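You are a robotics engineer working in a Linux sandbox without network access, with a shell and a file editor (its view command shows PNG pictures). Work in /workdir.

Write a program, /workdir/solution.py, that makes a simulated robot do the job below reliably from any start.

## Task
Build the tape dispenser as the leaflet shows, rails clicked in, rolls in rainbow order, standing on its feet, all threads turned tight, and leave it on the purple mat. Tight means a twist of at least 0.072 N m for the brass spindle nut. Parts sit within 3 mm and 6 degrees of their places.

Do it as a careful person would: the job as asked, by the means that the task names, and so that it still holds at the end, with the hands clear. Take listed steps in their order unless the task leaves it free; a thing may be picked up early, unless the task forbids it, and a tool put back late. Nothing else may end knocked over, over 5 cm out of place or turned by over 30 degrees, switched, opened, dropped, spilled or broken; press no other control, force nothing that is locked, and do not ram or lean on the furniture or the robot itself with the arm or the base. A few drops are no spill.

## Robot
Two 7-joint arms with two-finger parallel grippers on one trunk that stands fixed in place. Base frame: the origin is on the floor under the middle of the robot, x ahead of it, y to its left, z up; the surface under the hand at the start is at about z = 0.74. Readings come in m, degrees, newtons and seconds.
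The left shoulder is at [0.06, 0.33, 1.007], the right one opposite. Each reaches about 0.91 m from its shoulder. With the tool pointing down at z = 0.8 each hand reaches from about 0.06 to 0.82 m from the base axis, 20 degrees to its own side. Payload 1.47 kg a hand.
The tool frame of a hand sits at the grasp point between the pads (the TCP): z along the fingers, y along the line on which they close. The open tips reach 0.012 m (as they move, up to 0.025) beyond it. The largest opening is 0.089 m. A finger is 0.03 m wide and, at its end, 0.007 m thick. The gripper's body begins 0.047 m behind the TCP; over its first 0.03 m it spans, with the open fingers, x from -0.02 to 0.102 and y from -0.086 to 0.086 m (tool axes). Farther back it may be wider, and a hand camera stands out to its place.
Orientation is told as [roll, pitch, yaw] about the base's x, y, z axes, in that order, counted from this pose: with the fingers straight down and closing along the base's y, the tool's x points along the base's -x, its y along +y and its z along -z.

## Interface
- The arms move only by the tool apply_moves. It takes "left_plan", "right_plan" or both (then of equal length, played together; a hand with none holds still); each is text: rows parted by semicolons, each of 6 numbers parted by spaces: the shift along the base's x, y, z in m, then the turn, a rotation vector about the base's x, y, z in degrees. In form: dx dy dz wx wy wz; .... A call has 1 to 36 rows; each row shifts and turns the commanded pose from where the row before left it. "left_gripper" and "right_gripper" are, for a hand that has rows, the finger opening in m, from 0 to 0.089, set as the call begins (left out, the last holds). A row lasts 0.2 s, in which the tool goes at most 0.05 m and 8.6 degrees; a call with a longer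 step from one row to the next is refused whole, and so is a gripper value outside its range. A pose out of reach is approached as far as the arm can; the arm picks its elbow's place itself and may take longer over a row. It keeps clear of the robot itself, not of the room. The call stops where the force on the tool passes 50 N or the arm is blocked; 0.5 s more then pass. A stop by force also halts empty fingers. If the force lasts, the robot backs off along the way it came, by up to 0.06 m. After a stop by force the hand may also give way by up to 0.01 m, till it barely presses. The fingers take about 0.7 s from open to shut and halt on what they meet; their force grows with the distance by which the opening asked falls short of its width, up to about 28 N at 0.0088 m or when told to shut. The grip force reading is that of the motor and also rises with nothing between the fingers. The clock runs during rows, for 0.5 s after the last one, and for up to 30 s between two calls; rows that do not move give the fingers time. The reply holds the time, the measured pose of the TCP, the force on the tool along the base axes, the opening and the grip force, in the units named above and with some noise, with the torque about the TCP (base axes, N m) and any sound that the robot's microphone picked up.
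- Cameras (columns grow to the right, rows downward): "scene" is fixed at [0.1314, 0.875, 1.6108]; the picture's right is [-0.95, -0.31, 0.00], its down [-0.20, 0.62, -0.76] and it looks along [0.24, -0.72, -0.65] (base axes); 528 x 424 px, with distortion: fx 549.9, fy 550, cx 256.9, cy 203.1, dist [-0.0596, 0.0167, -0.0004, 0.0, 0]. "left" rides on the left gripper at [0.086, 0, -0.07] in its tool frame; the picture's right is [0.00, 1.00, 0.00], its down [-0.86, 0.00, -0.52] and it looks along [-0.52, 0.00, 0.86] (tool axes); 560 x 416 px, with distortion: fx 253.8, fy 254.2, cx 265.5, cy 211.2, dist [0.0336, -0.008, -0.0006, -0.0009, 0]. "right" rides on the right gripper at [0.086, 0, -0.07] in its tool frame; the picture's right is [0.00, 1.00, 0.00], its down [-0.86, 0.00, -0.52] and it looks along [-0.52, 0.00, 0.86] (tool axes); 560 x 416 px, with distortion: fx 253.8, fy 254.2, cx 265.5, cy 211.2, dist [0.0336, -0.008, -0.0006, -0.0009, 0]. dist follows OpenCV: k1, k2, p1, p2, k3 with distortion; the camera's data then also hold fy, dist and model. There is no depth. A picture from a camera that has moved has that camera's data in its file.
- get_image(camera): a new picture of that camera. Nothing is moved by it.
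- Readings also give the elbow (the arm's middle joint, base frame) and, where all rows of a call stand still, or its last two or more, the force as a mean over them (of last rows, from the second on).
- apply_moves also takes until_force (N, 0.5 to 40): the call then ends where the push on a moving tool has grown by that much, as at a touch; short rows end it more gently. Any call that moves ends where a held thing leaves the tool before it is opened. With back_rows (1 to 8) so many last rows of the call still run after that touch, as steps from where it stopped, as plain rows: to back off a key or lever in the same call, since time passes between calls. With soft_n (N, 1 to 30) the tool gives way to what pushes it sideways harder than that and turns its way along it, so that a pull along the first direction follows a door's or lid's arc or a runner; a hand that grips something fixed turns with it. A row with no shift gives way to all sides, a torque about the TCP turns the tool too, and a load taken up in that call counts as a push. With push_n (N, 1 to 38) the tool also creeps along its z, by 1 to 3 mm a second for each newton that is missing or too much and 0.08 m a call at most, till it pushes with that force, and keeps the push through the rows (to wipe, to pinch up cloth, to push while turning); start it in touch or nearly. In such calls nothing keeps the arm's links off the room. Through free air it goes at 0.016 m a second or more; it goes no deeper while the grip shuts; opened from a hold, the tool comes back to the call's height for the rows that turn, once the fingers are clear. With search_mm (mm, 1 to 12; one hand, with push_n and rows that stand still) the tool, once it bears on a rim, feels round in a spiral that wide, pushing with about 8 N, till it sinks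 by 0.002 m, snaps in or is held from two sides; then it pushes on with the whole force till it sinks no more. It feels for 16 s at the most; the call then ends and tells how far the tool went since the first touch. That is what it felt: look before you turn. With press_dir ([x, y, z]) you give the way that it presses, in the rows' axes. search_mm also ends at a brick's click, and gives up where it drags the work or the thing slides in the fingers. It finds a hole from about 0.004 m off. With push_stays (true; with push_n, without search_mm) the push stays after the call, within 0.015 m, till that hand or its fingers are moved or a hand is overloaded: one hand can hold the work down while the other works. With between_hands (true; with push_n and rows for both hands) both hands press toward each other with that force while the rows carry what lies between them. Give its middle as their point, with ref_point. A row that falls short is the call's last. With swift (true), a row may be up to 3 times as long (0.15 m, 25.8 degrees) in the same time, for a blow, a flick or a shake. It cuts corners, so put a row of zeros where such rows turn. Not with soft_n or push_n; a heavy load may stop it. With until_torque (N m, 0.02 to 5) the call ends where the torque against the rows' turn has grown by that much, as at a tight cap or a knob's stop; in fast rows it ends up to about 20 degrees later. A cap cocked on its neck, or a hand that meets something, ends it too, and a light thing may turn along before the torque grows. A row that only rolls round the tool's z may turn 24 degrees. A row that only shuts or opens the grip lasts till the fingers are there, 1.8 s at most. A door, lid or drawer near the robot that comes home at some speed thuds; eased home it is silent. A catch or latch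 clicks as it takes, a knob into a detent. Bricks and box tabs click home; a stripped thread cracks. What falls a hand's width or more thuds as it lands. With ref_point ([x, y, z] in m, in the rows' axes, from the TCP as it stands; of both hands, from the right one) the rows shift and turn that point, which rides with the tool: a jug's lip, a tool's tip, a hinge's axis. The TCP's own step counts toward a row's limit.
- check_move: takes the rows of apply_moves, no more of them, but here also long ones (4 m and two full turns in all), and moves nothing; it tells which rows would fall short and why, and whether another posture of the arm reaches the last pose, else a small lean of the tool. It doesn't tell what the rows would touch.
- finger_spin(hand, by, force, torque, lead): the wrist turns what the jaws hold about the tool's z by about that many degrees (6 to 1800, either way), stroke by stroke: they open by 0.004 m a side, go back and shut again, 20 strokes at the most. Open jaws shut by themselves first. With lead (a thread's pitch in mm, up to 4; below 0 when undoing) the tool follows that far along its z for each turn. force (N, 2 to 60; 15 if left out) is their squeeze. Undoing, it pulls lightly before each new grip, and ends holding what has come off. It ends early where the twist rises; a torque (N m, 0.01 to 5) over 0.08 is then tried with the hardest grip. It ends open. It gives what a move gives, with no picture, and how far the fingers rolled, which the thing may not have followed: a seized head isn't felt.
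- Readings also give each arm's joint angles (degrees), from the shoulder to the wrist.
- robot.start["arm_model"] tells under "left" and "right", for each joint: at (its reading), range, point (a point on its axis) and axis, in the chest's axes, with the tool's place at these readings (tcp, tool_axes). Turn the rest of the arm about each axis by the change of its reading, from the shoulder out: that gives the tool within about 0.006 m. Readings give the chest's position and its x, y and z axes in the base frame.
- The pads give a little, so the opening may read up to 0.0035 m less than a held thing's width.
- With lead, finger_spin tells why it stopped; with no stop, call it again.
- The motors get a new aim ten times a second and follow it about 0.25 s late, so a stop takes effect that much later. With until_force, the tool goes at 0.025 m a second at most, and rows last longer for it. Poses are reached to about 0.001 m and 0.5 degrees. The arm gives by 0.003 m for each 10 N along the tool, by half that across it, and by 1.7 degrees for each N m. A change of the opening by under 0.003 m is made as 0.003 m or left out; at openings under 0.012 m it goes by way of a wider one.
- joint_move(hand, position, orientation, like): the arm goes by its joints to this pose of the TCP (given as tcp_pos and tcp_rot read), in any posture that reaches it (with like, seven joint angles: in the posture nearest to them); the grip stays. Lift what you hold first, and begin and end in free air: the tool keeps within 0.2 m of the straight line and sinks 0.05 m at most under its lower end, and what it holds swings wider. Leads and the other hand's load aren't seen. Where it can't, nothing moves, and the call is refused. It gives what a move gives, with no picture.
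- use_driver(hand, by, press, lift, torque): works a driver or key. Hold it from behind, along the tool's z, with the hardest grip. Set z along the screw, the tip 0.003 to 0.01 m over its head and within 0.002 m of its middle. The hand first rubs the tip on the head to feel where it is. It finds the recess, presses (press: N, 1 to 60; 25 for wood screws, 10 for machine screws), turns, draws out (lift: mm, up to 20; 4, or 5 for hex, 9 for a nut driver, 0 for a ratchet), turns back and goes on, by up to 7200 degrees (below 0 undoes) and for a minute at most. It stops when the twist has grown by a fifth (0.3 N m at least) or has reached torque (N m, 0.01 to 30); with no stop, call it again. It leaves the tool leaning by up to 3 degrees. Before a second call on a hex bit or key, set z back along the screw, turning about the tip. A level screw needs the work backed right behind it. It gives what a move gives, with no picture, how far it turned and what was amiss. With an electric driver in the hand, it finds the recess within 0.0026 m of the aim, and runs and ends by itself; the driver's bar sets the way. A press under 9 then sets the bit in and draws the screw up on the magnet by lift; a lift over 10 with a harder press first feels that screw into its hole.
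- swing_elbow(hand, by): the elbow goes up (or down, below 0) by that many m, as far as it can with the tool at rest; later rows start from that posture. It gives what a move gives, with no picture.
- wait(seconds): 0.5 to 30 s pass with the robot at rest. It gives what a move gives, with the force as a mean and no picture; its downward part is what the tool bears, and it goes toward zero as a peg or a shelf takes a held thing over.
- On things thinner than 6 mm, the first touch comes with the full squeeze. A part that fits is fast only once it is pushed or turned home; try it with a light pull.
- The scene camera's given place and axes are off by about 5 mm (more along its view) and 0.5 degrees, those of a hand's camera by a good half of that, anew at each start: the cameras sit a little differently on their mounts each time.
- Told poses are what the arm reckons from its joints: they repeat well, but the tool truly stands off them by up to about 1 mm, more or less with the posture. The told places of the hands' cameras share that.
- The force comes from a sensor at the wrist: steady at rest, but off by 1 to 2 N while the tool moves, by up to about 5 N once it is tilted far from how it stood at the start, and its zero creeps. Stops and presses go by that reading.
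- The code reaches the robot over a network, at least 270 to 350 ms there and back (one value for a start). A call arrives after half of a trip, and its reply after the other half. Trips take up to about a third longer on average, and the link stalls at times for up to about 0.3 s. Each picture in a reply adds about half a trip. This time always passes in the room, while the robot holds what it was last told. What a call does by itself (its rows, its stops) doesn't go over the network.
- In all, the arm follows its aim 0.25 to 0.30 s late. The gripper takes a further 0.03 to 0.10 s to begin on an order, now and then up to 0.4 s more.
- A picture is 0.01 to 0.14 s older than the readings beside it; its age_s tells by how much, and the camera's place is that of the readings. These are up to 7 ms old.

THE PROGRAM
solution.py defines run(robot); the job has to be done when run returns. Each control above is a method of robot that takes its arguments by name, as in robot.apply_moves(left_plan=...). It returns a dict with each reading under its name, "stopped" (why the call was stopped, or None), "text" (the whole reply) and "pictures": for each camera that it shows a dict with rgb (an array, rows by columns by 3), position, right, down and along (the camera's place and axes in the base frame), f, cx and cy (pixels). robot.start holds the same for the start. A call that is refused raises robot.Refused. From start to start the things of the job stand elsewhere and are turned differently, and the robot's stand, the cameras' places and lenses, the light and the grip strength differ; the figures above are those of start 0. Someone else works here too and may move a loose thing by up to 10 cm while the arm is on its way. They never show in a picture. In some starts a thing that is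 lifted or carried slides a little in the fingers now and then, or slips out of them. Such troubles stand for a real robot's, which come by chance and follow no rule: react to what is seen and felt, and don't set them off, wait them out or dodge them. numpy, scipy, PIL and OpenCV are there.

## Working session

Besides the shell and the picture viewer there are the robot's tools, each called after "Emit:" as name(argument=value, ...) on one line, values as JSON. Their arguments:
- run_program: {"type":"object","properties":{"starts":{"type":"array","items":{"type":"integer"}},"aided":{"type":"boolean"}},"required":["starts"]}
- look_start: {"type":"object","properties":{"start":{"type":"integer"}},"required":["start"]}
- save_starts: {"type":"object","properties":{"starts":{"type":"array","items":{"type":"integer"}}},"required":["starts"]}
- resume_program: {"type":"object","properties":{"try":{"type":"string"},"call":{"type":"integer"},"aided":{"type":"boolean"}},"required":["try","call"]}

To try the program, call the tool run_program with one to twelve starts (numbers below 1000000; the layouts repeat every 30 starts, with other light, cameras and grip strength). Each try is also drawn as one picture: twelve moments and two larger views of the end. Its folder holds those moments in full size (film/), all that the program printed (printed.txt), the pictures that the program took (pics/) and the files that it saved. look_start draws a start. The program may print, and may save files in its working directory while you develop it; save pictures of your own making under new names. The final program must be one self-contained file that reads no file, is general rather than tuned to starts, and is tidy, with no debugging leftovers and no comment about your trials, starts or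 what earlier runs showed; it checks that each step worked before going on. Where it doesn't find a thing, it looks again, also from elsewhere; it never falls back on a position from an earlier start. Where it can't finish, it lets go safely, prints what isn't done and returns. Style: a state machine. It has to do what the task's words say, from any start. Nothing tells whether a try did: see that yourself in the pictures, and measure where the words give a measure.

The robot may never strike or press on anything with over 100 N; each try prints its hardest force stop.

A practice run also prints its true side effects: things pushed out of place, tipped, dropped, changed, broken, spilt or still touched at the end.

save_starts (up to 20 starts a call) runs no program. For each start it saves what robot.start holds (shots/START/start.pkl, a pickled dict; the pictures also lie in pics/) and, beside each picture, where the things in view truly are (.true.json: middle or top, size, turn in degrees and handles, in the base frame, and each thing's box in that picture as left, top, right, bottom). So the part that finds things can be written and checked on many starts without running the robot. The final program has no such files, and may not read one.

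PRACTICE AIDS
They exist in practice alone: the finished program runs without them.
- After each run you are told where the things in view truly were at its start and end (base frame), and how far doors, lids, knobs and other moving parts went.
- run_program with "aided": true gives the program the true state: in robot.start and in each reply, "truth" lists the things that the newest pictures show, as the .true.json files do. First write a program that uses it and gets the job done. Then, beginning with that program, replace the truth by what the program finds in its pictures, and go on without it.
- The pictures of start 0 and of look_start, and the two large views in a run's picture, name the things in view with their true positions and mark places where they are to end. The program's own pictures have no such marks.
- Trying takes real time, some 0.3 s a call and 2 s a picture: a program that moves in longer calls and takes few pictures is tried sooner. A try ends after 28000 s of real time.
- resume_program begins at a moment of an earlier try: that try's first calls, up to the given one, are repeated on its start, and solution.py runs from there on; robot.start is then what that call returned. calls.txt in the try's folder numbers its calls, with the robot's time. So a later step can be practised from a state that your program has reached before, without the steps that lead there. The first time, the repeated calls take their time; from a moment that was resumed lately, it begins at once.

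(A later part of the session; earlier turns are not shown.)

```bash
cd /workdir && cat dev/trace.py dev/pv.py dev/plan.py dev/mkstate.py dev/e11.py dev/tr.sh; ls runs* 2>/dev/null | head -50; ls
```

```text
# ---- dev trace
import pickle as _pk, traceback as _tb, time as _time
np.set_printoptions(precision=4, suppress=True, linewidth=200)
_log=open('trace.txt','w'); _N=[0]; _print=print; _B=[]
def log(*a): _print(*a,file=_log,flush=True)
def print(*a):
    _print(_N[0],*a); log('#',*a)
_call=Link.call
def _c(self,control,**kw):
    _N[0]+=1
    try: r=_call(self,control,**kw)
    except Setback as e:
        log(_N[0],'REFUSED',e); raise
    L=self.readings
    h=kw.get('hand') or ('left' if 'left_plan' in kw else 'right')
    opts={k:v for k,v in kw.items() if not k.endswith('_plan') and k not in('position','orientation','like','hand')}
    n=kw.get(h+'_plan','').count(';')+1
    extra=[l[:400] for l in L['text'].split('\n') if not l.startswith(('left_','right_','chest','time',"left joints","right joints","stopped in row"))]
    log(_N[0],'t%.0f'%L['time'],control[:5],h[0],n,opts,L[h+'_tcp_pos'],L[h+'_tcp_rot'],'F',L[h+'_wrist_force'],'T',L[h+'_torque'],'w',L[h+'_width'],L[h+'_grip_force'],'q',np.round(L[h+'_joint angles']).astype(int).tolist(),(r or '')[:400],extra or '')
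    return r
Link.call=_c
_P=lambda p: None if p is None else (p.p,p.R)
def _state(b):
    t=b.table
    return dict(parts={p.name:_P(p.pose) for p in t.parts},seen={p.name:_P(p.last_seen) for p in t.parts},fitted=[p.name for p in t.frame.fitted],racked=[p.name for p in t.racked],mat=t.mat,tight=b.tight,
        arms={a.hand:dict(mount=_P(a.mount),tuned=a.tuned,load=a.load and a.load.name,grip=_P(a.grip),bracing=a.bracing,target=_P(a.target)) for a in b.hands.arms})
_TN={'first rail':'tape rail','second rail':'tape rail','nut':'brass spindle nut','frame':'dispenser frame','end plate':'end plate'}
_T=[None]
def _cmp(part,pose):
    T=_T[0]
    if not T or pose is None: return ''
    name=_TN.get(part.name,part.name.replace(' roll',' washi roll'))
    pts=part.points if part.name!='frame' else cloud(FRAME[:1]+FRAME[-1:])
    c=pose(pts.min(0)/2+pts.max(0)/2)
    ts=[t for t in T if t['name']==name and 'centre' in t]
    if not ts: return '(unseen)'
    t=min(ts,key=lambda t:norm(t['centre']-c))
    return 'err %s yaw %s/%.1f tilt %s/%.1f z %s'%(np.round((t['centre']-c)*1000,1),t['yaw']+90,pose.yaw,t['tilt'],angle_between(pose.axis,EZ),t['foot_top_z'])
_look=Arm.look
def _l(self):
    _N[0]+=1
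    r=self.link.robot.get_image(camera=self.hand); pic=r['pictures'][self.hand]
    v=self.view(pic); T=r.get('truth'); _T[0]=T['things'] if isinstance(T,dict) else T
    _pk.dump(dict(pic={k:x for k,x in pic.items() if k!='rgb'},hand=self.hand,tool=_P(v.tool),width=v.opening,truth=_T[0],readings={k:x for k,x in self.link.readings.items() if k not in('pictures','truth')},state=_state(_B[0])),open('v%03d.pkl'%_N[0],'wb'))
    log(_N[0],'LOOK',self.hand,self.load and self.load.name,_cmp(self.load,self.held) if self.load else '')
    return v
Arm.look=_l
_init=Builder.__init__
def _i(self,robot):
    _B.append(self); _init(self,robot)
    _pk.dump({k:x for k,x in robot.start.items() if k!='pictures'},open('start.pkl','wb'))
Builder.__init__=_i
def _wrap_state(name):
    f=getattr(Builder,name)
    def g(self):
        log('==',name.upper(),'after call',_N[0],'t%.0f'%self.link.readings['time'],'cpu %.0f'%_time.process_time())
        _pk.dump(dict(state=_state(self),next=name),open('s%03d.pkl'%_N[0],'wb'))
        return f(self)
    setattr(Builder,name,g)
for _s in State:
    if hasattr(Builder,_s.name.lower()): _wrap_state(_s.name.lower())
_fit=fit; _M=[None]
def fit(*a,**k):
    _M[0]=_fit(*a,**k); return _M[0]
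_measure=Table.measure
def _m(self,views,part):
    b=part.pose; ok=_measure(self,views,part); m=_M[0]
    log('   measure',part.name,ok,'%.2f %d'%(m.support,m.count),'moved',np.round((m.pose.p-b.p)*1000,1),'%.1f'%wrap(m.pose.yaw-b.yaw),_cmp(part,m.pose)); return ok
Table.measure=_m
_spot=Table.spot
def _sp(self,view,part):
    ok=_spot(self,view,part)
    if ok or part.last_seen: log('   spot',part.name,ok,part.pose and part.pose.p,_cmp(part,part.pose) if ok else '')
    return ok
Table.spot=_sp
_lose=Part.lose
def _lo(self,near=None):
    log('   LOSE',self.name); _lose(self,near)
Part.lose=_lo
_gauge=Hands.gauge
def _g(self,arm,view):
    b=arm.grip; part=arm.load
    try: _gauge(self,arm,view)
    finally:
        m=_M[0]; g=arm.grip
        log('   gauge',part.name,'%.2f %d'%(m.support,m.count),np.round((g(part.pivot)-b(part.pivot))*1000,1),np.round(rotvec_of(g.R@b.R.T),1),_cmp(part,arm.held))
Hands.gauge=_g
_cal=calibrate
def calibrate(*a):
    m,p=_cal(*a); e=CAMERA_MOUNT.inverse()@m.pose
    log('   calibrate %.2f %d'%(m.support,m.count),np.round(e.p*1000,1),np.round(rotvec_of(e.R),2)); return m,p
import pickle,glob,json,os,sys,time
for _f in sorted(glob.glob('/workdir/src/[a-z]_*.py')): exec(compile(open(_f).read(),_f,'exec'))
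np.set_printoptions(precision=4,suppress=True,linewidth=170)
NOM=Pose((0.086,0,-0.07),Rotation.from_matrix(np.array([[0,1,0],[-0.8563,0,-0.5165],[-0.5165,0,0.8563]]).T).as_matrix())
def toolof(L,h): return Pose(L[h+'_tcp_pos'],Rotation.from_euler('xyz',L[h+'_tcp_rot'],degrees=True).as_matrix()@TOOL_DOWN)
def load(run,i,mount=NOM):
    d=pickle.load(open(f'/workdir/runs/{run}/v%02d.pkl'%i,'rb')); h=d['cam']
    v=View(d['pic'],toolof(d['last'],h),d['last'][h+'_width'],mount); v.rgb=d['pic']['rgb']; v.d=d; return v
def startview(s,h):
    d=pickle.load(open(f'/workdir/shots/{s}/start.pkl','rb'))
    v=View(d['pictures'][h],toolof(d,h),d[h+'_width'],NOM); v.rgb=d['pictures'][h]['rgb']; return v
def mstr(m):
    e=NOM.inverse()@m; return '%s %s'%(np.round(e.p*1000,2),np.round(rotvec_of(e.R),2))
def draw(v,items,s=2,box=None,gamma=1.0,free=None):
    im=(255*(v.rgb[:,:,::-1]/255.)**gamma).astype(np.uint8)
    im[~v.free]=(im[~v.free]*0.8+(0,0,40)).astype(np.uint8)
    im=cv2.resize(im,None,fx=s,fy=s,interpolation=cv2.INTER_CUBIC)
    for shape,pose in items:
        for u in v.outline(shape,pose,free=free)[1]: cv2.circle(im,tuple(np.round((u[:2]+.5)*s-.5).astype(int)),0 if s<3 else 1,(0,255,0),-1)
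    if box: im=im[int(box[1]*s):int(box[3]*s),int(box[0]*s):int(box[2]*s)]
    return im
def tile(ims,cols,out='/tmp/a.png'):
    ims=list(ims)
    while len(ims)%cols: ims.append(ims[0]*0)
    cv2.imwrite(out,np.vstack([np.hstack(ims[i:i+cols]) for i in range(0,len(ims),cols)]))
def rundir(run):
    return glob.glob('/workdir/runs/%s*'%run)[0] if not os.path.isdir('/workdir/runs/'+run) else '/workdir/runs/'+run
def looks(run): return [int(f[-7:-4]) for f in sorted(glob.glob(rundir(run)+'/v???.pkl'))]
def table_of(st):
    t=Table(); t.mat=np.array(st['mat'],np.float32); P=lambda x: x and Pose(*x)
    names={p.name:p for p in t.parts}
    for k in st['fitted']: t.attach(names[k])
    for p in t.parts: p.pose=P(st['parts'][p.name]); p.last_seen=P(st['seen'][p.name])
    t.racked={p:o for p,o in t.racked.items() if p.name in st['racked']}
    t.names=names
    return t
def shot(run,n):
    R=rundir(run); d=pickle.load(open(R+'/v%03d.pkl'%n,'rb'))
    pngs=sorted((f for f in glob.glob(R+'/pics/*.png') if not os.path.basename(f).startswith('000_')),key=lambda f:int(os.path.basename(f).split('_')[0]))
    pngs=pngs[-len(looks(run)):]
    rgb=cv2.imread(pngs[looks(run).index(n)])[:,:,::-1].copy()
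    a=d['state']['arms'][d['hand']]
    v=View(dict(d['pic'],rgb=rgb),Pose(*d['tool']),d['width'],Pose(*a['mount'])); v.rgb=rgb; v.d=d
    v.table=table_of(d['state']); v.load=a['load'] and v.table.names[a['load']]; v.grip=a['load'] and Pose(*a['grip'])
    return v
def dots(v,outs,s=2,box=None,gamma=1.0):
    im=draw(v,[],s,None,gamma)
    for o in outs:
        if len(o[0]):
            dist,st=v.edges(o[1],o[2],o[3],1.5)
            for u,dd,ss in zip(o[1],dist,st): cv2.circle(im,tuple(np.round((u[:2]+.5)*s-.5).astype(int)),1,(0,255,0) if abs(dd)<.8 and ss>.008 else (0,0,255),-1)
    if box: im=im[int(box[1]*s):int(box[3]*s),int(box[0]*s):int(box[2]*s)]
    return im
exec(open('/workdir/dev/pv.py').read())
class Fake:
    def __init__(s,st): s.start=st
def world(k):
    st=pickle.load(open(f'/workdir/shots/{k}/start.pkl','rb')); T={}
    for c in('scene','left','right'):
        for t in json.load(open(f'/workdir/shots/{k}/pics/000_{c}.true.json'))['things']: T.setdefault(t['name'],t)
    b=Builder(Fake(st)); t=b.table; m=T['purple mat']; M=Pose(m['top'],turn(EZ*(m['yaw']+90)))
    t.mat=M([(x,y,0) for x,y in((-.18,-.395),(.18,-.395),(.18,.395),(-.18,.395))])[:,:2].astype(np.float32)
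    def at(name,off=0,rel=None):
        if name not in T: return M@Pose(rel)
        e=T[name]; P=Pose((*e['centre'][:2],MAT_TOP),turn(EZ*(e['yaw']+90))); return P@Pose((0,off,0))
    t.frame.pose=at('dispenser frame',0.003); t.plate.pose=at('end plate',0.003,(0,-0.18,0)); t.nut.pose=at('brass spindle nut',0,(0.007,-0.3,0))
    for r in t.rolls: r.pose=at(r.colour+' washi roll')
    t.spare.pose=at('black washi roll'); t.place(t.block,M@Pose((0.118,-0.25,0)))
    return b
if __name__=='__main__':
  for k in range(30):
    b=world(k); t=b.table; f0=t.frame.pose; t0=time.time(); out=[]
    w=b.workable(f0)
    try:
        if not w:
            pl=b.work_place()
            if b.hands.choose_grasp(b.right,t.frame,0) is None: out.append('NOFRAME')
            t.frame.pose=pl
    except Setback as e: print(k,f0.p,e); continue
    pl=t.frame.pose; dt=time.time()-t0
    for p in list(t.to_fit):
        arms=b.hands.arms if p in t.rolls else [b.right]
        arm=min(arms,key=lambda a:max(a.distance(p.pose.p),a.distance(pl.p)))
        if b.hands.choose_grasp(arm,p,b.fitting_side(arm,p)) is None: out.append('NO %s %s %.3f'%(p.name,arm.hand,arm.distance(p.pose.p)))
        t.racked.pop(p,None); t.attach(p)
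    print(k,f0.p[:2].round(2),w,pl.p[:2].round(2),'yaw %.0f off %.0f'%(pl.yaw,pl.yaw-b.left.kinematics.heading(pl)),'L %.2f R %.2f'%(b.left.distance(pl.p),b.right.distance(pl.p)),'%.1fs'%dt,out)
# mkstate.py RUN N : writes dev/_state.py with restore(robot) for resume_program at call N (a state boundary sNNN.pkl)
import pickle,glob,sys,os,numpy as np
run,n=sys.argv[1],int(sys.argv[2]); R=glob.glob('/workdir/runs/%s*'%run)[0]
f=R+'/s%03d.pkl'%n
if not os.path.exists(f): f=R+'/v%03d.pkl'%n
d=pickle.load(open(f,'rb'))
def plain(x):
    if isinstance(x,dict): return {k:plain(v) for k,v in x.items()}
    if isinstance(x,(tuple,list)): return [plain(v) for v in x]
    if isinstance(x,np.ndarray): return np.round(x.astype(float),8).tolist()
    if isinstance(x,np.generic): return x.item()
    return x
model=pickle.load(open(R+'/start.pkl','rb'))['arm_model']
open('/workdir/dev/_state.py','w').write('''
_ST=%r
_MODEL=%r
def restore(robot):
    robot.start['arm_model']=_MODEL
    _N[0]=%d
    b=Builder(robot); t=b.table; t.mat=np.array(_ST['mat'],np.float32); b.tight=_ST['tight']
    P=lambda x: x and Pose(*x)
    names={p.name:p for p in t.parts}
    for k in _ST['fitted']: t.attach(names[k])
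    for p in t.parts: p.pose=P(_ST['parts'][p.name]); p.last_seen=P(_ST['seen'][p.name])
    t.racked={p:o for p,o in t.racked.items() if p.name in _ST['racked']}
    for a in b.hands.arms:
        s=_ST['arms'][a.hand]
        a.mount,a.tuned,a.load,a.grip,a.bracing,a.target=P(s['mount']),s['tuned'],s['load'] and names[s['load']],P(s['grip']),s['bracing'],P(s['target'])
    return b
def run(robot):
    restore(robot).run(State[%r])
'''%(plain(d['state']),plain(model),n,d.get('next','recover').upper()))
print(d.get('next'))
def run(robot):
    b=Builder(robot); b.wake(); L,R=b.left,b.right; H,t=b.hands,b.table
    T=robot.start['truth']; T=T['things'] if isinstance(T,dict) else T; T={x['name']:x for x in T}
    m=T['purple mat']; M=Pose(m['top'],turn(EZ*(m['yaw']+90)))
    t.frame.pose=M@Pose((0.045,0,0)); t.plate.pose=M@Pose((-0.004,-0.18,0))
    b.survey()
    rng=np.random.default_rng(int(M.p[0]*1000))
    def drop(arm,part,where,rot=(0,0,0)):
        try:
            H.take(arm,part); H.travel(arm,Pose(where,part.pose.R).turned(rot,where+EZ*0.01)@arm.grip.inverse())
        except Setback as e: print(e)
        arm.load=None; part.pose=None; arm.set_jaws(0.07); arm.target=arm.pose; arm.go(arm.target.raised(0.1))
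    drop(R,t.rails[0],M((0.03,-0.1,0.03)),rng.normal(0,5,3))
    drop(R,t.rails[1],t.block.pose((-0.035,0.0,0.05)),rng.normal(0,5,3))
    r=t.rolls
    drop(R,r[0],r[3].pose((-0.022,0.005,0.035)))
    drop(L,r[5],M((-0.12,0.15,0.035)),(0,55,0))
    drop(L,r[2],r[4].pose((-0.01,0.0,0.05)))
    drop(R,t.nut,M((-0.1,-0.28,0.03)),(50,0,0))
    drop(R,t.frame,M((-0.09,0.0,0.03)),(35,0,0))
    for arm,x,y,z,side,lean in ((R,-0.06,-0.2,1.03,0,17),(R,-0.02,-0.3,0.98,0,10),(R,-0.06,-0.1,0.98,60,10),(R,-0.1,-0.28,0.93,-60,0),(R,0.05,-0.22,0.95,-90,0),(R,-0.05,0.0,0.96,0,0),(L,-0.06,0.2,1.03,0,17),(L,0.0,0.15,0.95,70,0),(L,-0.05,0.15,0.93,-40,0)):
        try: H.travel(arm,Pose(M((x,y,z-MAT_TOP)),tool_axes(side,lean)),FULL_OPEN); arm.look()
        except Setback as e: print(e)
#!/bin/bash
# tr.sh RUN [width] : trace without the plain moves
grep -E '^(#|==|   )|LOOK|stopped|heard|REFUSED' /workdir/runs/$1/trace.txt | sed -E 's/ q \[[^]]*\]//; s/stopped in row ([0-9]+) \((left|right) hand\): the force on the tool changed by as much as was asked.*/STOP-F \1/' | cut -c1-${2:-210}
003_start0
004_start0
005_start0
006_start0
007_start0
008_start0
009_start0
010_start0
011_start0
012_start0
013_start0
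014_start0
015_start0
016_start0
017_start0
018_start1
018_start11
018_start15
018_start6
019_start0
020_start16
020_start2
020_start7
build.sh
dev
old
pics
runs
shots
solution.py
src
start0
tab.py
```

View /workdir/start0/pics/000_scene.png

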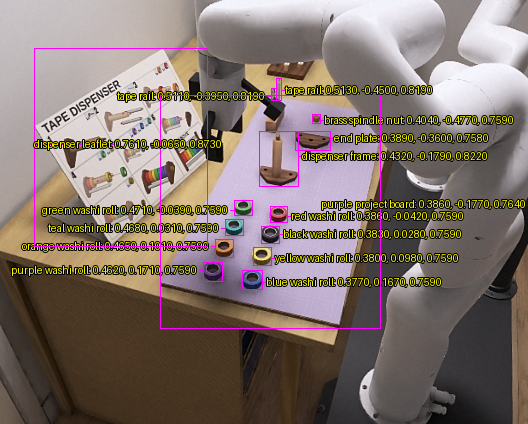

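```bash
cd /workdir && ls runs/018_start6 | grep -v pkl; ls runs/018_start6/film; dev/tr.sh 018_start6 150 | head -150
```

```text
calls.txt
film
film.png
pics
printed.txt
solution.py
trace.txt
00_0s.png
01_31s.png
02_60s.png
03_89s.png
04_115s.png
05_152s.png
06_202s.png
07_253s.png
08_317s.png
09_391s.png
10_527s.png
11_622s.png
== WAKE after call 0 t0 cpu 0
   calibrate 0.98 229 [ 0.9 -4.2  7.1] [0.15 0.07 0.37]
   calibrate 1.00 241 [-1.5  3.5 -3.8] [ 0.02 -0.07  0.19]
== SURVEY after call 4 t10 cpu 1
6 LOOK left None 
   spot frame True [ 0.4836 -0.1067  0.752 ] err [-0.5  0.7 -0.5] yaw -2.0/-2.0 tilt 0/0.0 z [0.752, 0.893]
   spot red roll True [0.449  0.0302 0.752 ] err [-1.   0.8 -0.5] yaw 178.0/0.3 tilt 0/0.0 z [0.752, 0.767]
   spot orange roll True [0.5394 0.1671 0.752 ] err [-0.4 -0.1 -0.5] yaw 178.0/-3.5 tilt 0/0.0 z [0.752, 0.767]
   spot yellow roll True [0.4546 0.1702 0.752 ] err [-0.6  0.8 -0.5] yaw 178.0/-0.7 tilt 0/0.0 z [0.752, 0.767]
   spot green roll True [0.5342 0.0271 0.752 ] err [-1.2 -0.1 -0.5] yaw 178.0/-0.9 tilt 0/0.0 z [0.752, 0.767]
   spot teal roll True [0.5363 0.0967 0.752 ] err [-0.3  0.3 -0.5] yaw 178.0/-1.9 tilt 0/0.0 z [0.752, 0.767]
   spot blue roll True [0.457  0.2403 0.752 ] err [-0.  -0.3 -0.5] yaw 178.0/-4.2 tilt 0/0.0 z [0.752, 0.767]
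   spot purple roll True [0.5421 0.2369 0.752 ] err [-0.1  0.1 -0.5] yaw 178.0/0.6 tilt 0/0.0 z [0.752, 0.767]
   spot black roll True [0.452  0.1004 0.752 ] err [-1.   0.6 -0.5] yaw 178.0/-1.7 tilt 0/0.0 z [0.752, 0.767]
9 LOOK right None 
   spot rail block True [ 0.5439 -0.3601  0.752 ] (unseen)
   spot end plate True [ 0.4271 -0.284   0.752 ] err [-1. -0.  0.] yaw -2.0/-2.4 tilt 0/0.0 z [0.752, 0.764]
   spot nut True [ 0.432  -0.4044  0.752 ] err [-1.1  0.4  0. ] yaw 178.0/0.1 tilt 0/0.0 z [0.752, 0.766]
== FETCH after call 9 t21 cpu 2
11 LOOK right None 
   measure frame True 0.95 225 moved [-0.4  0.4  0. ] -0.2 err [-0.1  0.3 -0.5] yaw -2.0/-2.2 tilt 0/0.0 z [0.752, 0.893]
13 LOOK right None 
   measure frame True 0.93 200 moved [-0.6  0.9  0. ] -0.0 err [ 0.5 -0.6 -0.5] yaw -2.0/-2.2 tilt 0/0.0 z [0.752, 0.893]
   calibrate 0.96 910 [-1.3  3.2 -3.7] [-0.19 -0.11  0.25]
15 LOOK right None 
   measure rail block True 0.97 120 moved [-0.9  1.7  0. ] -0.2 (unseen)
== FIT after call 19 t46 cpu 2
21 LOOK right first rail err [0.1 0.4 0.2] yaw 208.0/27.8 tilt 1/0.2 z [0.781, 0.907]
   gauge first rail 0.98 88 [-0.1 -0.   0. ] [-0.4 -0.4 -0. ] err [0.6 0.4 0.2] yaw 208.0/27.8 tilt 1/0.7 z [0.781, 0.907]
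   measure frame True 1.00 141 moved [ 0.  -0.3  0. ] 0.1 err [ 0.2  0.2 -0.9] yaw -2.0/-2.2 tilt 0/0.0 z [0.752, 0.893]
28 t60 apply r 2 {} [0.5165, -0.1215, 0.8673] [-0.3, 0.2, 150.3] F [-3.2, -1.9, 15.8] T [-0.18, 0.18, 0.01] w 0.012 27.1  ['heard: snap']
# The first rail is on.
== FETCH after call 30 t64 cpu 2
32 LOOK right None 
   measure rail block True 0.99 136 moved [-0.1 -0.3  0. ] 0.2 (unseen)
== FIT after call 36 t78 cpu 2
38 LOOK right second rail err [-0.6  0.1 -0.2] yaw 218.0/37.9 tilt 0/0.2 z [0.781, 0.907]
   gauge second rail 0.97 89 [ 0.  -0.1  0. ] [-0.  -0.3  0. ] err [-0.8  0.1 -0.2] yaw 218.0/37.9 tilt 0/0.2 z [0.781, 0.907]
   measure frame True 0.94 113 moved [0.9 0.7 0. ] 0.2 err [-0.7 -0.5 -0.9] yaw -2.0/-2.0 tilt 0/0.0 z [0.752, 0.893]
44 t92 apply r 2 {} [0.4537, -0.118, 0.8667] [-0.2, 0.1, 10.1] F [-4.3, -3.6, 17.8] T [-0.09, 0.11, 0.03] w 0.012 27.7  ['heard: snap']
# The second rail is on.
== FETCH after call 46 t95 cpu 3
48 LOOK right None 
   measure red roll True 0.90 107 moved [-1.2  0.4  0. ] 1.0 err [ 0.2  0.4 -0.5] yaw 178.0/1.4 tilt 0/0.0 z [0.752, 0.767]
50 LOOK right None 
   measure red roll True 0.82 173 moved [0.3 0.2 0. ] -3.4 err [-0.1  0.2 -0.5] yaw 178.0/-2.0 tilt 0/0.0 z [0.752, 0.767]
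== FIT after call 54 t111 cpu 3
56 LOOK right red roll err [-0.2 -0.7 -0.3] yaw 158.0/-21.8 tilt 0/0.2 z [0.911, 0.926]
   gauge red roll 0.90 159 [ 1.  -0.  -1.3] [-0.   0.7  0. ] err [-1.3 -0.6 -1.6] yaw 158.0/-21.8 tilt 0/0.9 z [0.911, 0.926]
   measure frame True 0.84 259 moved [0.6 0.3 0. ] 0.0 err [-0.3  0.2 -0.9] yaw -2.0/-1.9 tilt 0/0.0 z [0.752, 0.893]
64 LOOK right None 
   measure frame True 0.91 279 moved [-0.4 -0.1  0. ] -0.1 err [ 0.   0.3 -0.9] yaw -2.0/-2.0 tilt 0/0.0 z [0.752, 0.893]
# The red roll is on.
== FETCH after call 64 t128 cpu 3
67 LOOK left None 
   measure frame True 0.87 326 moved [-0.5 -0.4  0. ] -0.0 err [ 0.5  0.7 -0.9] yaw -2.0/-2.0 tilt 0/0.0 z [0.752, 0.893]
69 LOOK left None 
   measure frame True 0.95 329 moved [0.6 0.4 0. ] 0.2 err [-0.1  0.3 -0.9] yaw -2.0/-1.8 tilt 0/0.0 z [0.752, 0.893]
   calibrate 0.92 1119 [ 1.3 -4.4  7.2] [ 0.06 -0.1   0.45]
71 LOOK left None 
   measure orange roll True 0.84 112 moved [-0.7 -0.4  0. ] 3.3 err [ 0.3  0.2 -0.5] yaw 178.0/-0.2 tilt 0/0.0 z [0.752, 0.767]
73 LOOK left None 
   measure orange roll True 0.84 185 moved [-0.5 -0.1  0. ] -0.5 err [ 0.8  0.4 -0.5] yaw 178.0/-0.7 tilt 0/0.0 z [0.752, 0.767]
== FIT after call 77 t157 cpu 4
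79 LOOK left orange roll err [0.5 0.  0.5] yaw 146.0/-32.1 tilt 0/0.2 z [0.909, 0.924]
   gauge orange roll 0.94 178 [ 1.3  0.1 -0.8] [-0.   0.5 -0. ] err [-0.8  0.2 -0.3] yaw 146.0/-32.1 tilt 0/0.6 z [0.909, 0.924]
   measure frame True 0.89 284 moved [-0.1 -0.2  0. ] -0.0 err [ 0.3  0.7 -0.5] yaw -2.0/-2.1 tilt 0/0.0 z [0.752, 0.893]
86 LOOK left None 
   measure frame True 0.88 297 moved [-0.3  0.3  0. ] -0.1 err [ 0.6  0.5 -0.5] yaw -2.0/-2.3 tilt 0/0.0 z [0.752, 0.893]
# The orange roll is on.
== FETCH after call 86 t174 cpu 5
88 LOOK left None 
   measure yellow roll True 0.90 111 moved [-0.9  0.3  0. ] 0.4 err [ 0.3  0.5 -0.5] yaw 178.0/-0.3 tilt 0/0.0 z [0.752, 0.767]
90 LOOK left None 
   measure yellow roll True 0.92 185 moved [-0.2 -0.4  0. ] 3.9 err [ 0.5  0.9 -0.5] yaw 178.0/3.6 tilt 0/0.0 z [0.752, 0.767]
== FIT after call 94 t187 cpu 5
96 LOOK left yellow roll err [ 0.1 -0.3 -0.3] yaw 142.0/-32.3 tilt 0/0.1 z [0.909, 0.924]
   gauge yellow roll 0.99 180 [ 0.7  0.1 -0.7] [ 0.   0.5 -0. ] err [-0.6 -0.1 -1. ] yaw 142.0/-32.3 tilt 0/0.4 z [0.909, 0.924]
   measure frame True 0.87 287 moved [ 0.5 -0.2  0. ] 0.1 err [ 0.1  0.7 -0.5] yaw -2.0/-2.2 tilt 0/0.0 z [0.752, 0.893]
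102 LOOK left None 
   measure frame True 0.87 295 moved [-0.5 -0.2  0. ] -0.1 err [ 0.6  0.9 -0.5] yaw -2.0/-2.3 tilt 0/0.0 z [0.752, 0.893]
# The yellow roll is on.
== FETCH after call 102 t202 cpu 5
104 LOOK left None 
   measure green roll True 0.75 111 moved [-1.3 -0.2  0. ] 0.4 err [ 0.1  0.1 -0.5] yaw 178.0/-0.5 tilt 0/0.0 z [0.752, 0.767]
106 LOOK left None 
   measure green roll True 0.87 186 moved [-0.2  0.1  0. ] 1.4 err [ 0.3 -0.  -0.5] yaw 178.0/0.9 tilt 0/0.0 z [0.752, 0.767]
== FIT after call 110 t215 cpu 5
112 LOOK left green roll err [0.8 0.2 0.3] yaw 145.0/-32.2 tilt 0/0.2 z [0.909, 0.924]
   gauge green roll 0.87 180 [ 1.   0.  -0.7] [-0.   0.5 -0. ] err [-0.2  0.3 -0.4] yaw 145.0/-32.2 tilt 0/0.7 z [0.909, 0.924]
   measure frame True 0.91 273 moved [-0.1  0.5  0. ] 0.0 err [ 0.6  0.4 -0.5] yaw -2.0/-2.3 tilt 0/0.0 z [0.752, 0.893]
118 LOOK left None 
   measure frame True 0.87 282 moved [ 0.2 -0.1  0. ] 0.1 err [ 0.4  0.4 -0.5] yaw -2.0/-2.1 tilt 0/0.0 z [0.752, 0.893]
# The green roll is on.
== FETCH after call 118 t229 cpu 6
120 LOOK left None 
   measure teal roll True 0.81 112 moved [-0.1  0.4  0. ] 3.5 err [-0.2 -0.1 -0.5] yaw 178.0/1.5 tilt 0/0.0 z [0.752, 0.767]
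122 LOOK left None 
   measure teal roll True 0.72 185 moved [-0.6  0.   0. ] -5.2 err [ 0.4 -0.1 -0.5] yaw 178.0/-3.7 tilt 0/0.0 z [0.752, 0.767]
== FIT after call 126 t242 cpu 6
128 LOOK left teal roll err [0.5 0.3 0.2] yaw 159.0/-22.2 tilt 0/0.2 z [0.909, 0.924]
   gauge teal roll 0.91 174 [ 0.9  0.1 -0.9] [-0.   0.5 -0. ] err [-0.4  0.4 -0.7] yaw 159.0/-22.2 tilt 0/0.6 z [0.909, 0.924]
   measure frame True 0.89 268 moved [-0.  -0.1  0. ] -0.1 err [ 0.4  0.6 -0.5] yaw -2.0/-2.2 tilt 0/0.0 z [0.752, 0.893]
134 LOOK left None 
   measure frame True 0.88 275 moved [ 0.  -0.1  0. ] -0.1 err [ 0.4  0.7 -0.5] yaw -2.0/-2.3 tilt 0/0.0 z [0.752, 0.893]
# The teal roll is on.
== FETCH after call 134 t257 cpu 6
136 LOOK left None 
   measure blue roll True 0.80 111 moved [-0.1  0.1  0. ] -1.5 err [ 0.  -0.4 -0.5] yaw 178.0/-5.6 tilt 0/0.0 z [0.752, 0.767]
138 LOOK left None 
   measure blue roll True 0.83 185 moved [-0.1  0.1  0. ] -2.0 err [ 0.2 -0.5 -0.5] yaw 178.0/-7.7 tilt 0/0.0 z [0.752, 0.767]
== FIT after call 142 t271 cpu 7
144 LOOK left blue roll err [-0.1  0.1  0.2] yaw 143.0/-42.4 tilt 0/0.4 z [0.909, 0.924]
   gauge blue roll 0.92 178 [ 0.1  0.  -0.7] [ 0.   0.4 -0. ] err [-0.2  0.1 -0.5] yaw 143.0/-42.4 tilt 0/0.8 z [0.909, 0.924]
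   measure frame True 0.86 262 moved [0.  0.1 0. ] 0.1 err [ 0.4  0.6 -0.5] yaw -2.0/-2.2 tilt 0/0.0 z [0.752, 0.893]
152 LOOK left None 
   measure frame True 0.88 264 moved [0. 0. 0.] -0.1 err [ 0.4  0.5 -0.5] yaw -2.0/-2.2 tilt 0/0.0 z [0.752, 0.893]
# The blue roll is on.
== FETCH after call 152 t288 cpu 7
154 LOOK left None 
   measure purple roll True 0.72 112 moved [-0.5 -0.3  0. ] 1.1 err [ 0.5  0.4 -0.5] yaw 178.0/1.7 tilt 0/0.0 z [0.752, 0.767]
156 LOOK left None 
   measure purple roll True 0.84 187 moved [-0.3  0.5  0. ] -0.0 err [ 0.7 -0.1 -0.5] yaw 178.0/1.7 tilt 0/0.0 z [0.752, 0.767]
== FIT after call 160 t302 cpu 7
162 LOOK left purple roll err [-0.2 -0.   0.3] yaw 144.0/-32.3 tilt 0/0.1 z [0.909, 0.924]
   gauge purple roll 0.83 179 [ 0.3  0.  -0.6] [0.  0.3 0. ] err [-0.5 -0.  -0.3] yaw 144.0/-32.3 tilt 0/0.4 z [0.909, 0.924]
   measure frame True 0.84 246 moved [ 0.1 -0.1  0. ] 0.1 err [ 0.3  0.6 -0.5] yaw -2.0/-2.2 tilt 0/0.0 z [0.752, 0.893]
169 LOOK left None 
   measure frame True 0.86 243 moved [ 0.  -0.1  0. ] -0.0 err [ 0.3  0.7 -0.5] yaw -2.0/-2.2 tilt 0/0.0 z [0.752, 0.893]
# The purple roll is on.
== FETCH after call 169 t317 cpu 8
172 LOOK right None 
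   measure end plate True 1.00 181 moved [-0.8  0.3  0. ] 0.1 err [-0.2 -0.3  0. ] yaw -2.0/-2.4 tilt 0/0.0 z [0.752, 0.764]
174 LOOK right None 
   measure end plate True 0.86 231 moved [-0.4  0.   0. ] -0.1 err [ 0.2 -0.3  0. ] yaw -2.0/-2.4 tilt 0/0.0 z [0.752, 0.764]
== FIT after call 178 t335 cpu 8
180 LOOK right end plate err [-0.5  0.  -0.6] yaw -2.0/-2.3 tilt 0/0.3 z [0.909, 0.922]
   gauge end plate 0.73 206 [-0.2  0.4  1. ] [ 0.1 -1.2  0.4] err [-0.2  0.4  0.4] yaw -2.0/-2.7 tilt 0/1.5 z [0.909, 0.922]
   measure frame True 0.74 176 moved [0.7 0.7 0. ] -0.2 err [-0.4 -0.1 -0.5] yaw -2.0/-2.3 tilt 0/0.0 z [0.752, 0.893]
184 t346 apply r 12 {'until_force': 5} [0.4847, -0.1069, 0.9082] [0.4, 1.5, 177.8] F [-0.1, -0.7, 1.5] T [0.07, 0.09, 0.02] w 0.054 27.4 STOP-F 8
187 t350 apply r 12 {'until_force': 5} [0.4857, -0.1073, 0.9093] [0.4, 1.5, 177.8] F [0.5, -0.3, 0.6] T [0.06, 0.12, 0.02] w 0.054 27.3 STOP-F 6
190 t356 apply r 12 {'until_force': 5} [0.4833, -0.1073, 0.8985] [0.4, 1.4, 177.8] F [0.7, -0.6, 1.3] T [0.05, 0.13, 0.01] w 0.054 27.6 STOP-F 12
193 LOOK right None 
   measure frame True 0.84 297 moved [-0.4  0.2  0. ] 0.1 err [-0.  -0.3 -0.5] yaw -2.0/-2.2 tilt 0/0.0 z [0.752, 0.893]
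# The end plate is on.
== BRACE after call 193 t360 cpu 8
196 LOOK left None 
   measure frame True 0.87 497 moved [-0.1 -0.9  0. ] 0.2 err [ 0.   0.7 -0.5] yaw -2.0/-2.0 tilt 0/0.0 z [0.752, 0.893]
198 LOOK left None 
   measure frame True 0.88 470 moved [-0.2  0.2  0. ] 0.0 err [ 0.3  0.5 -0.5] yaw -2.0/-2.0 tilt 0/0.0 z [0.752, 0.893]
```

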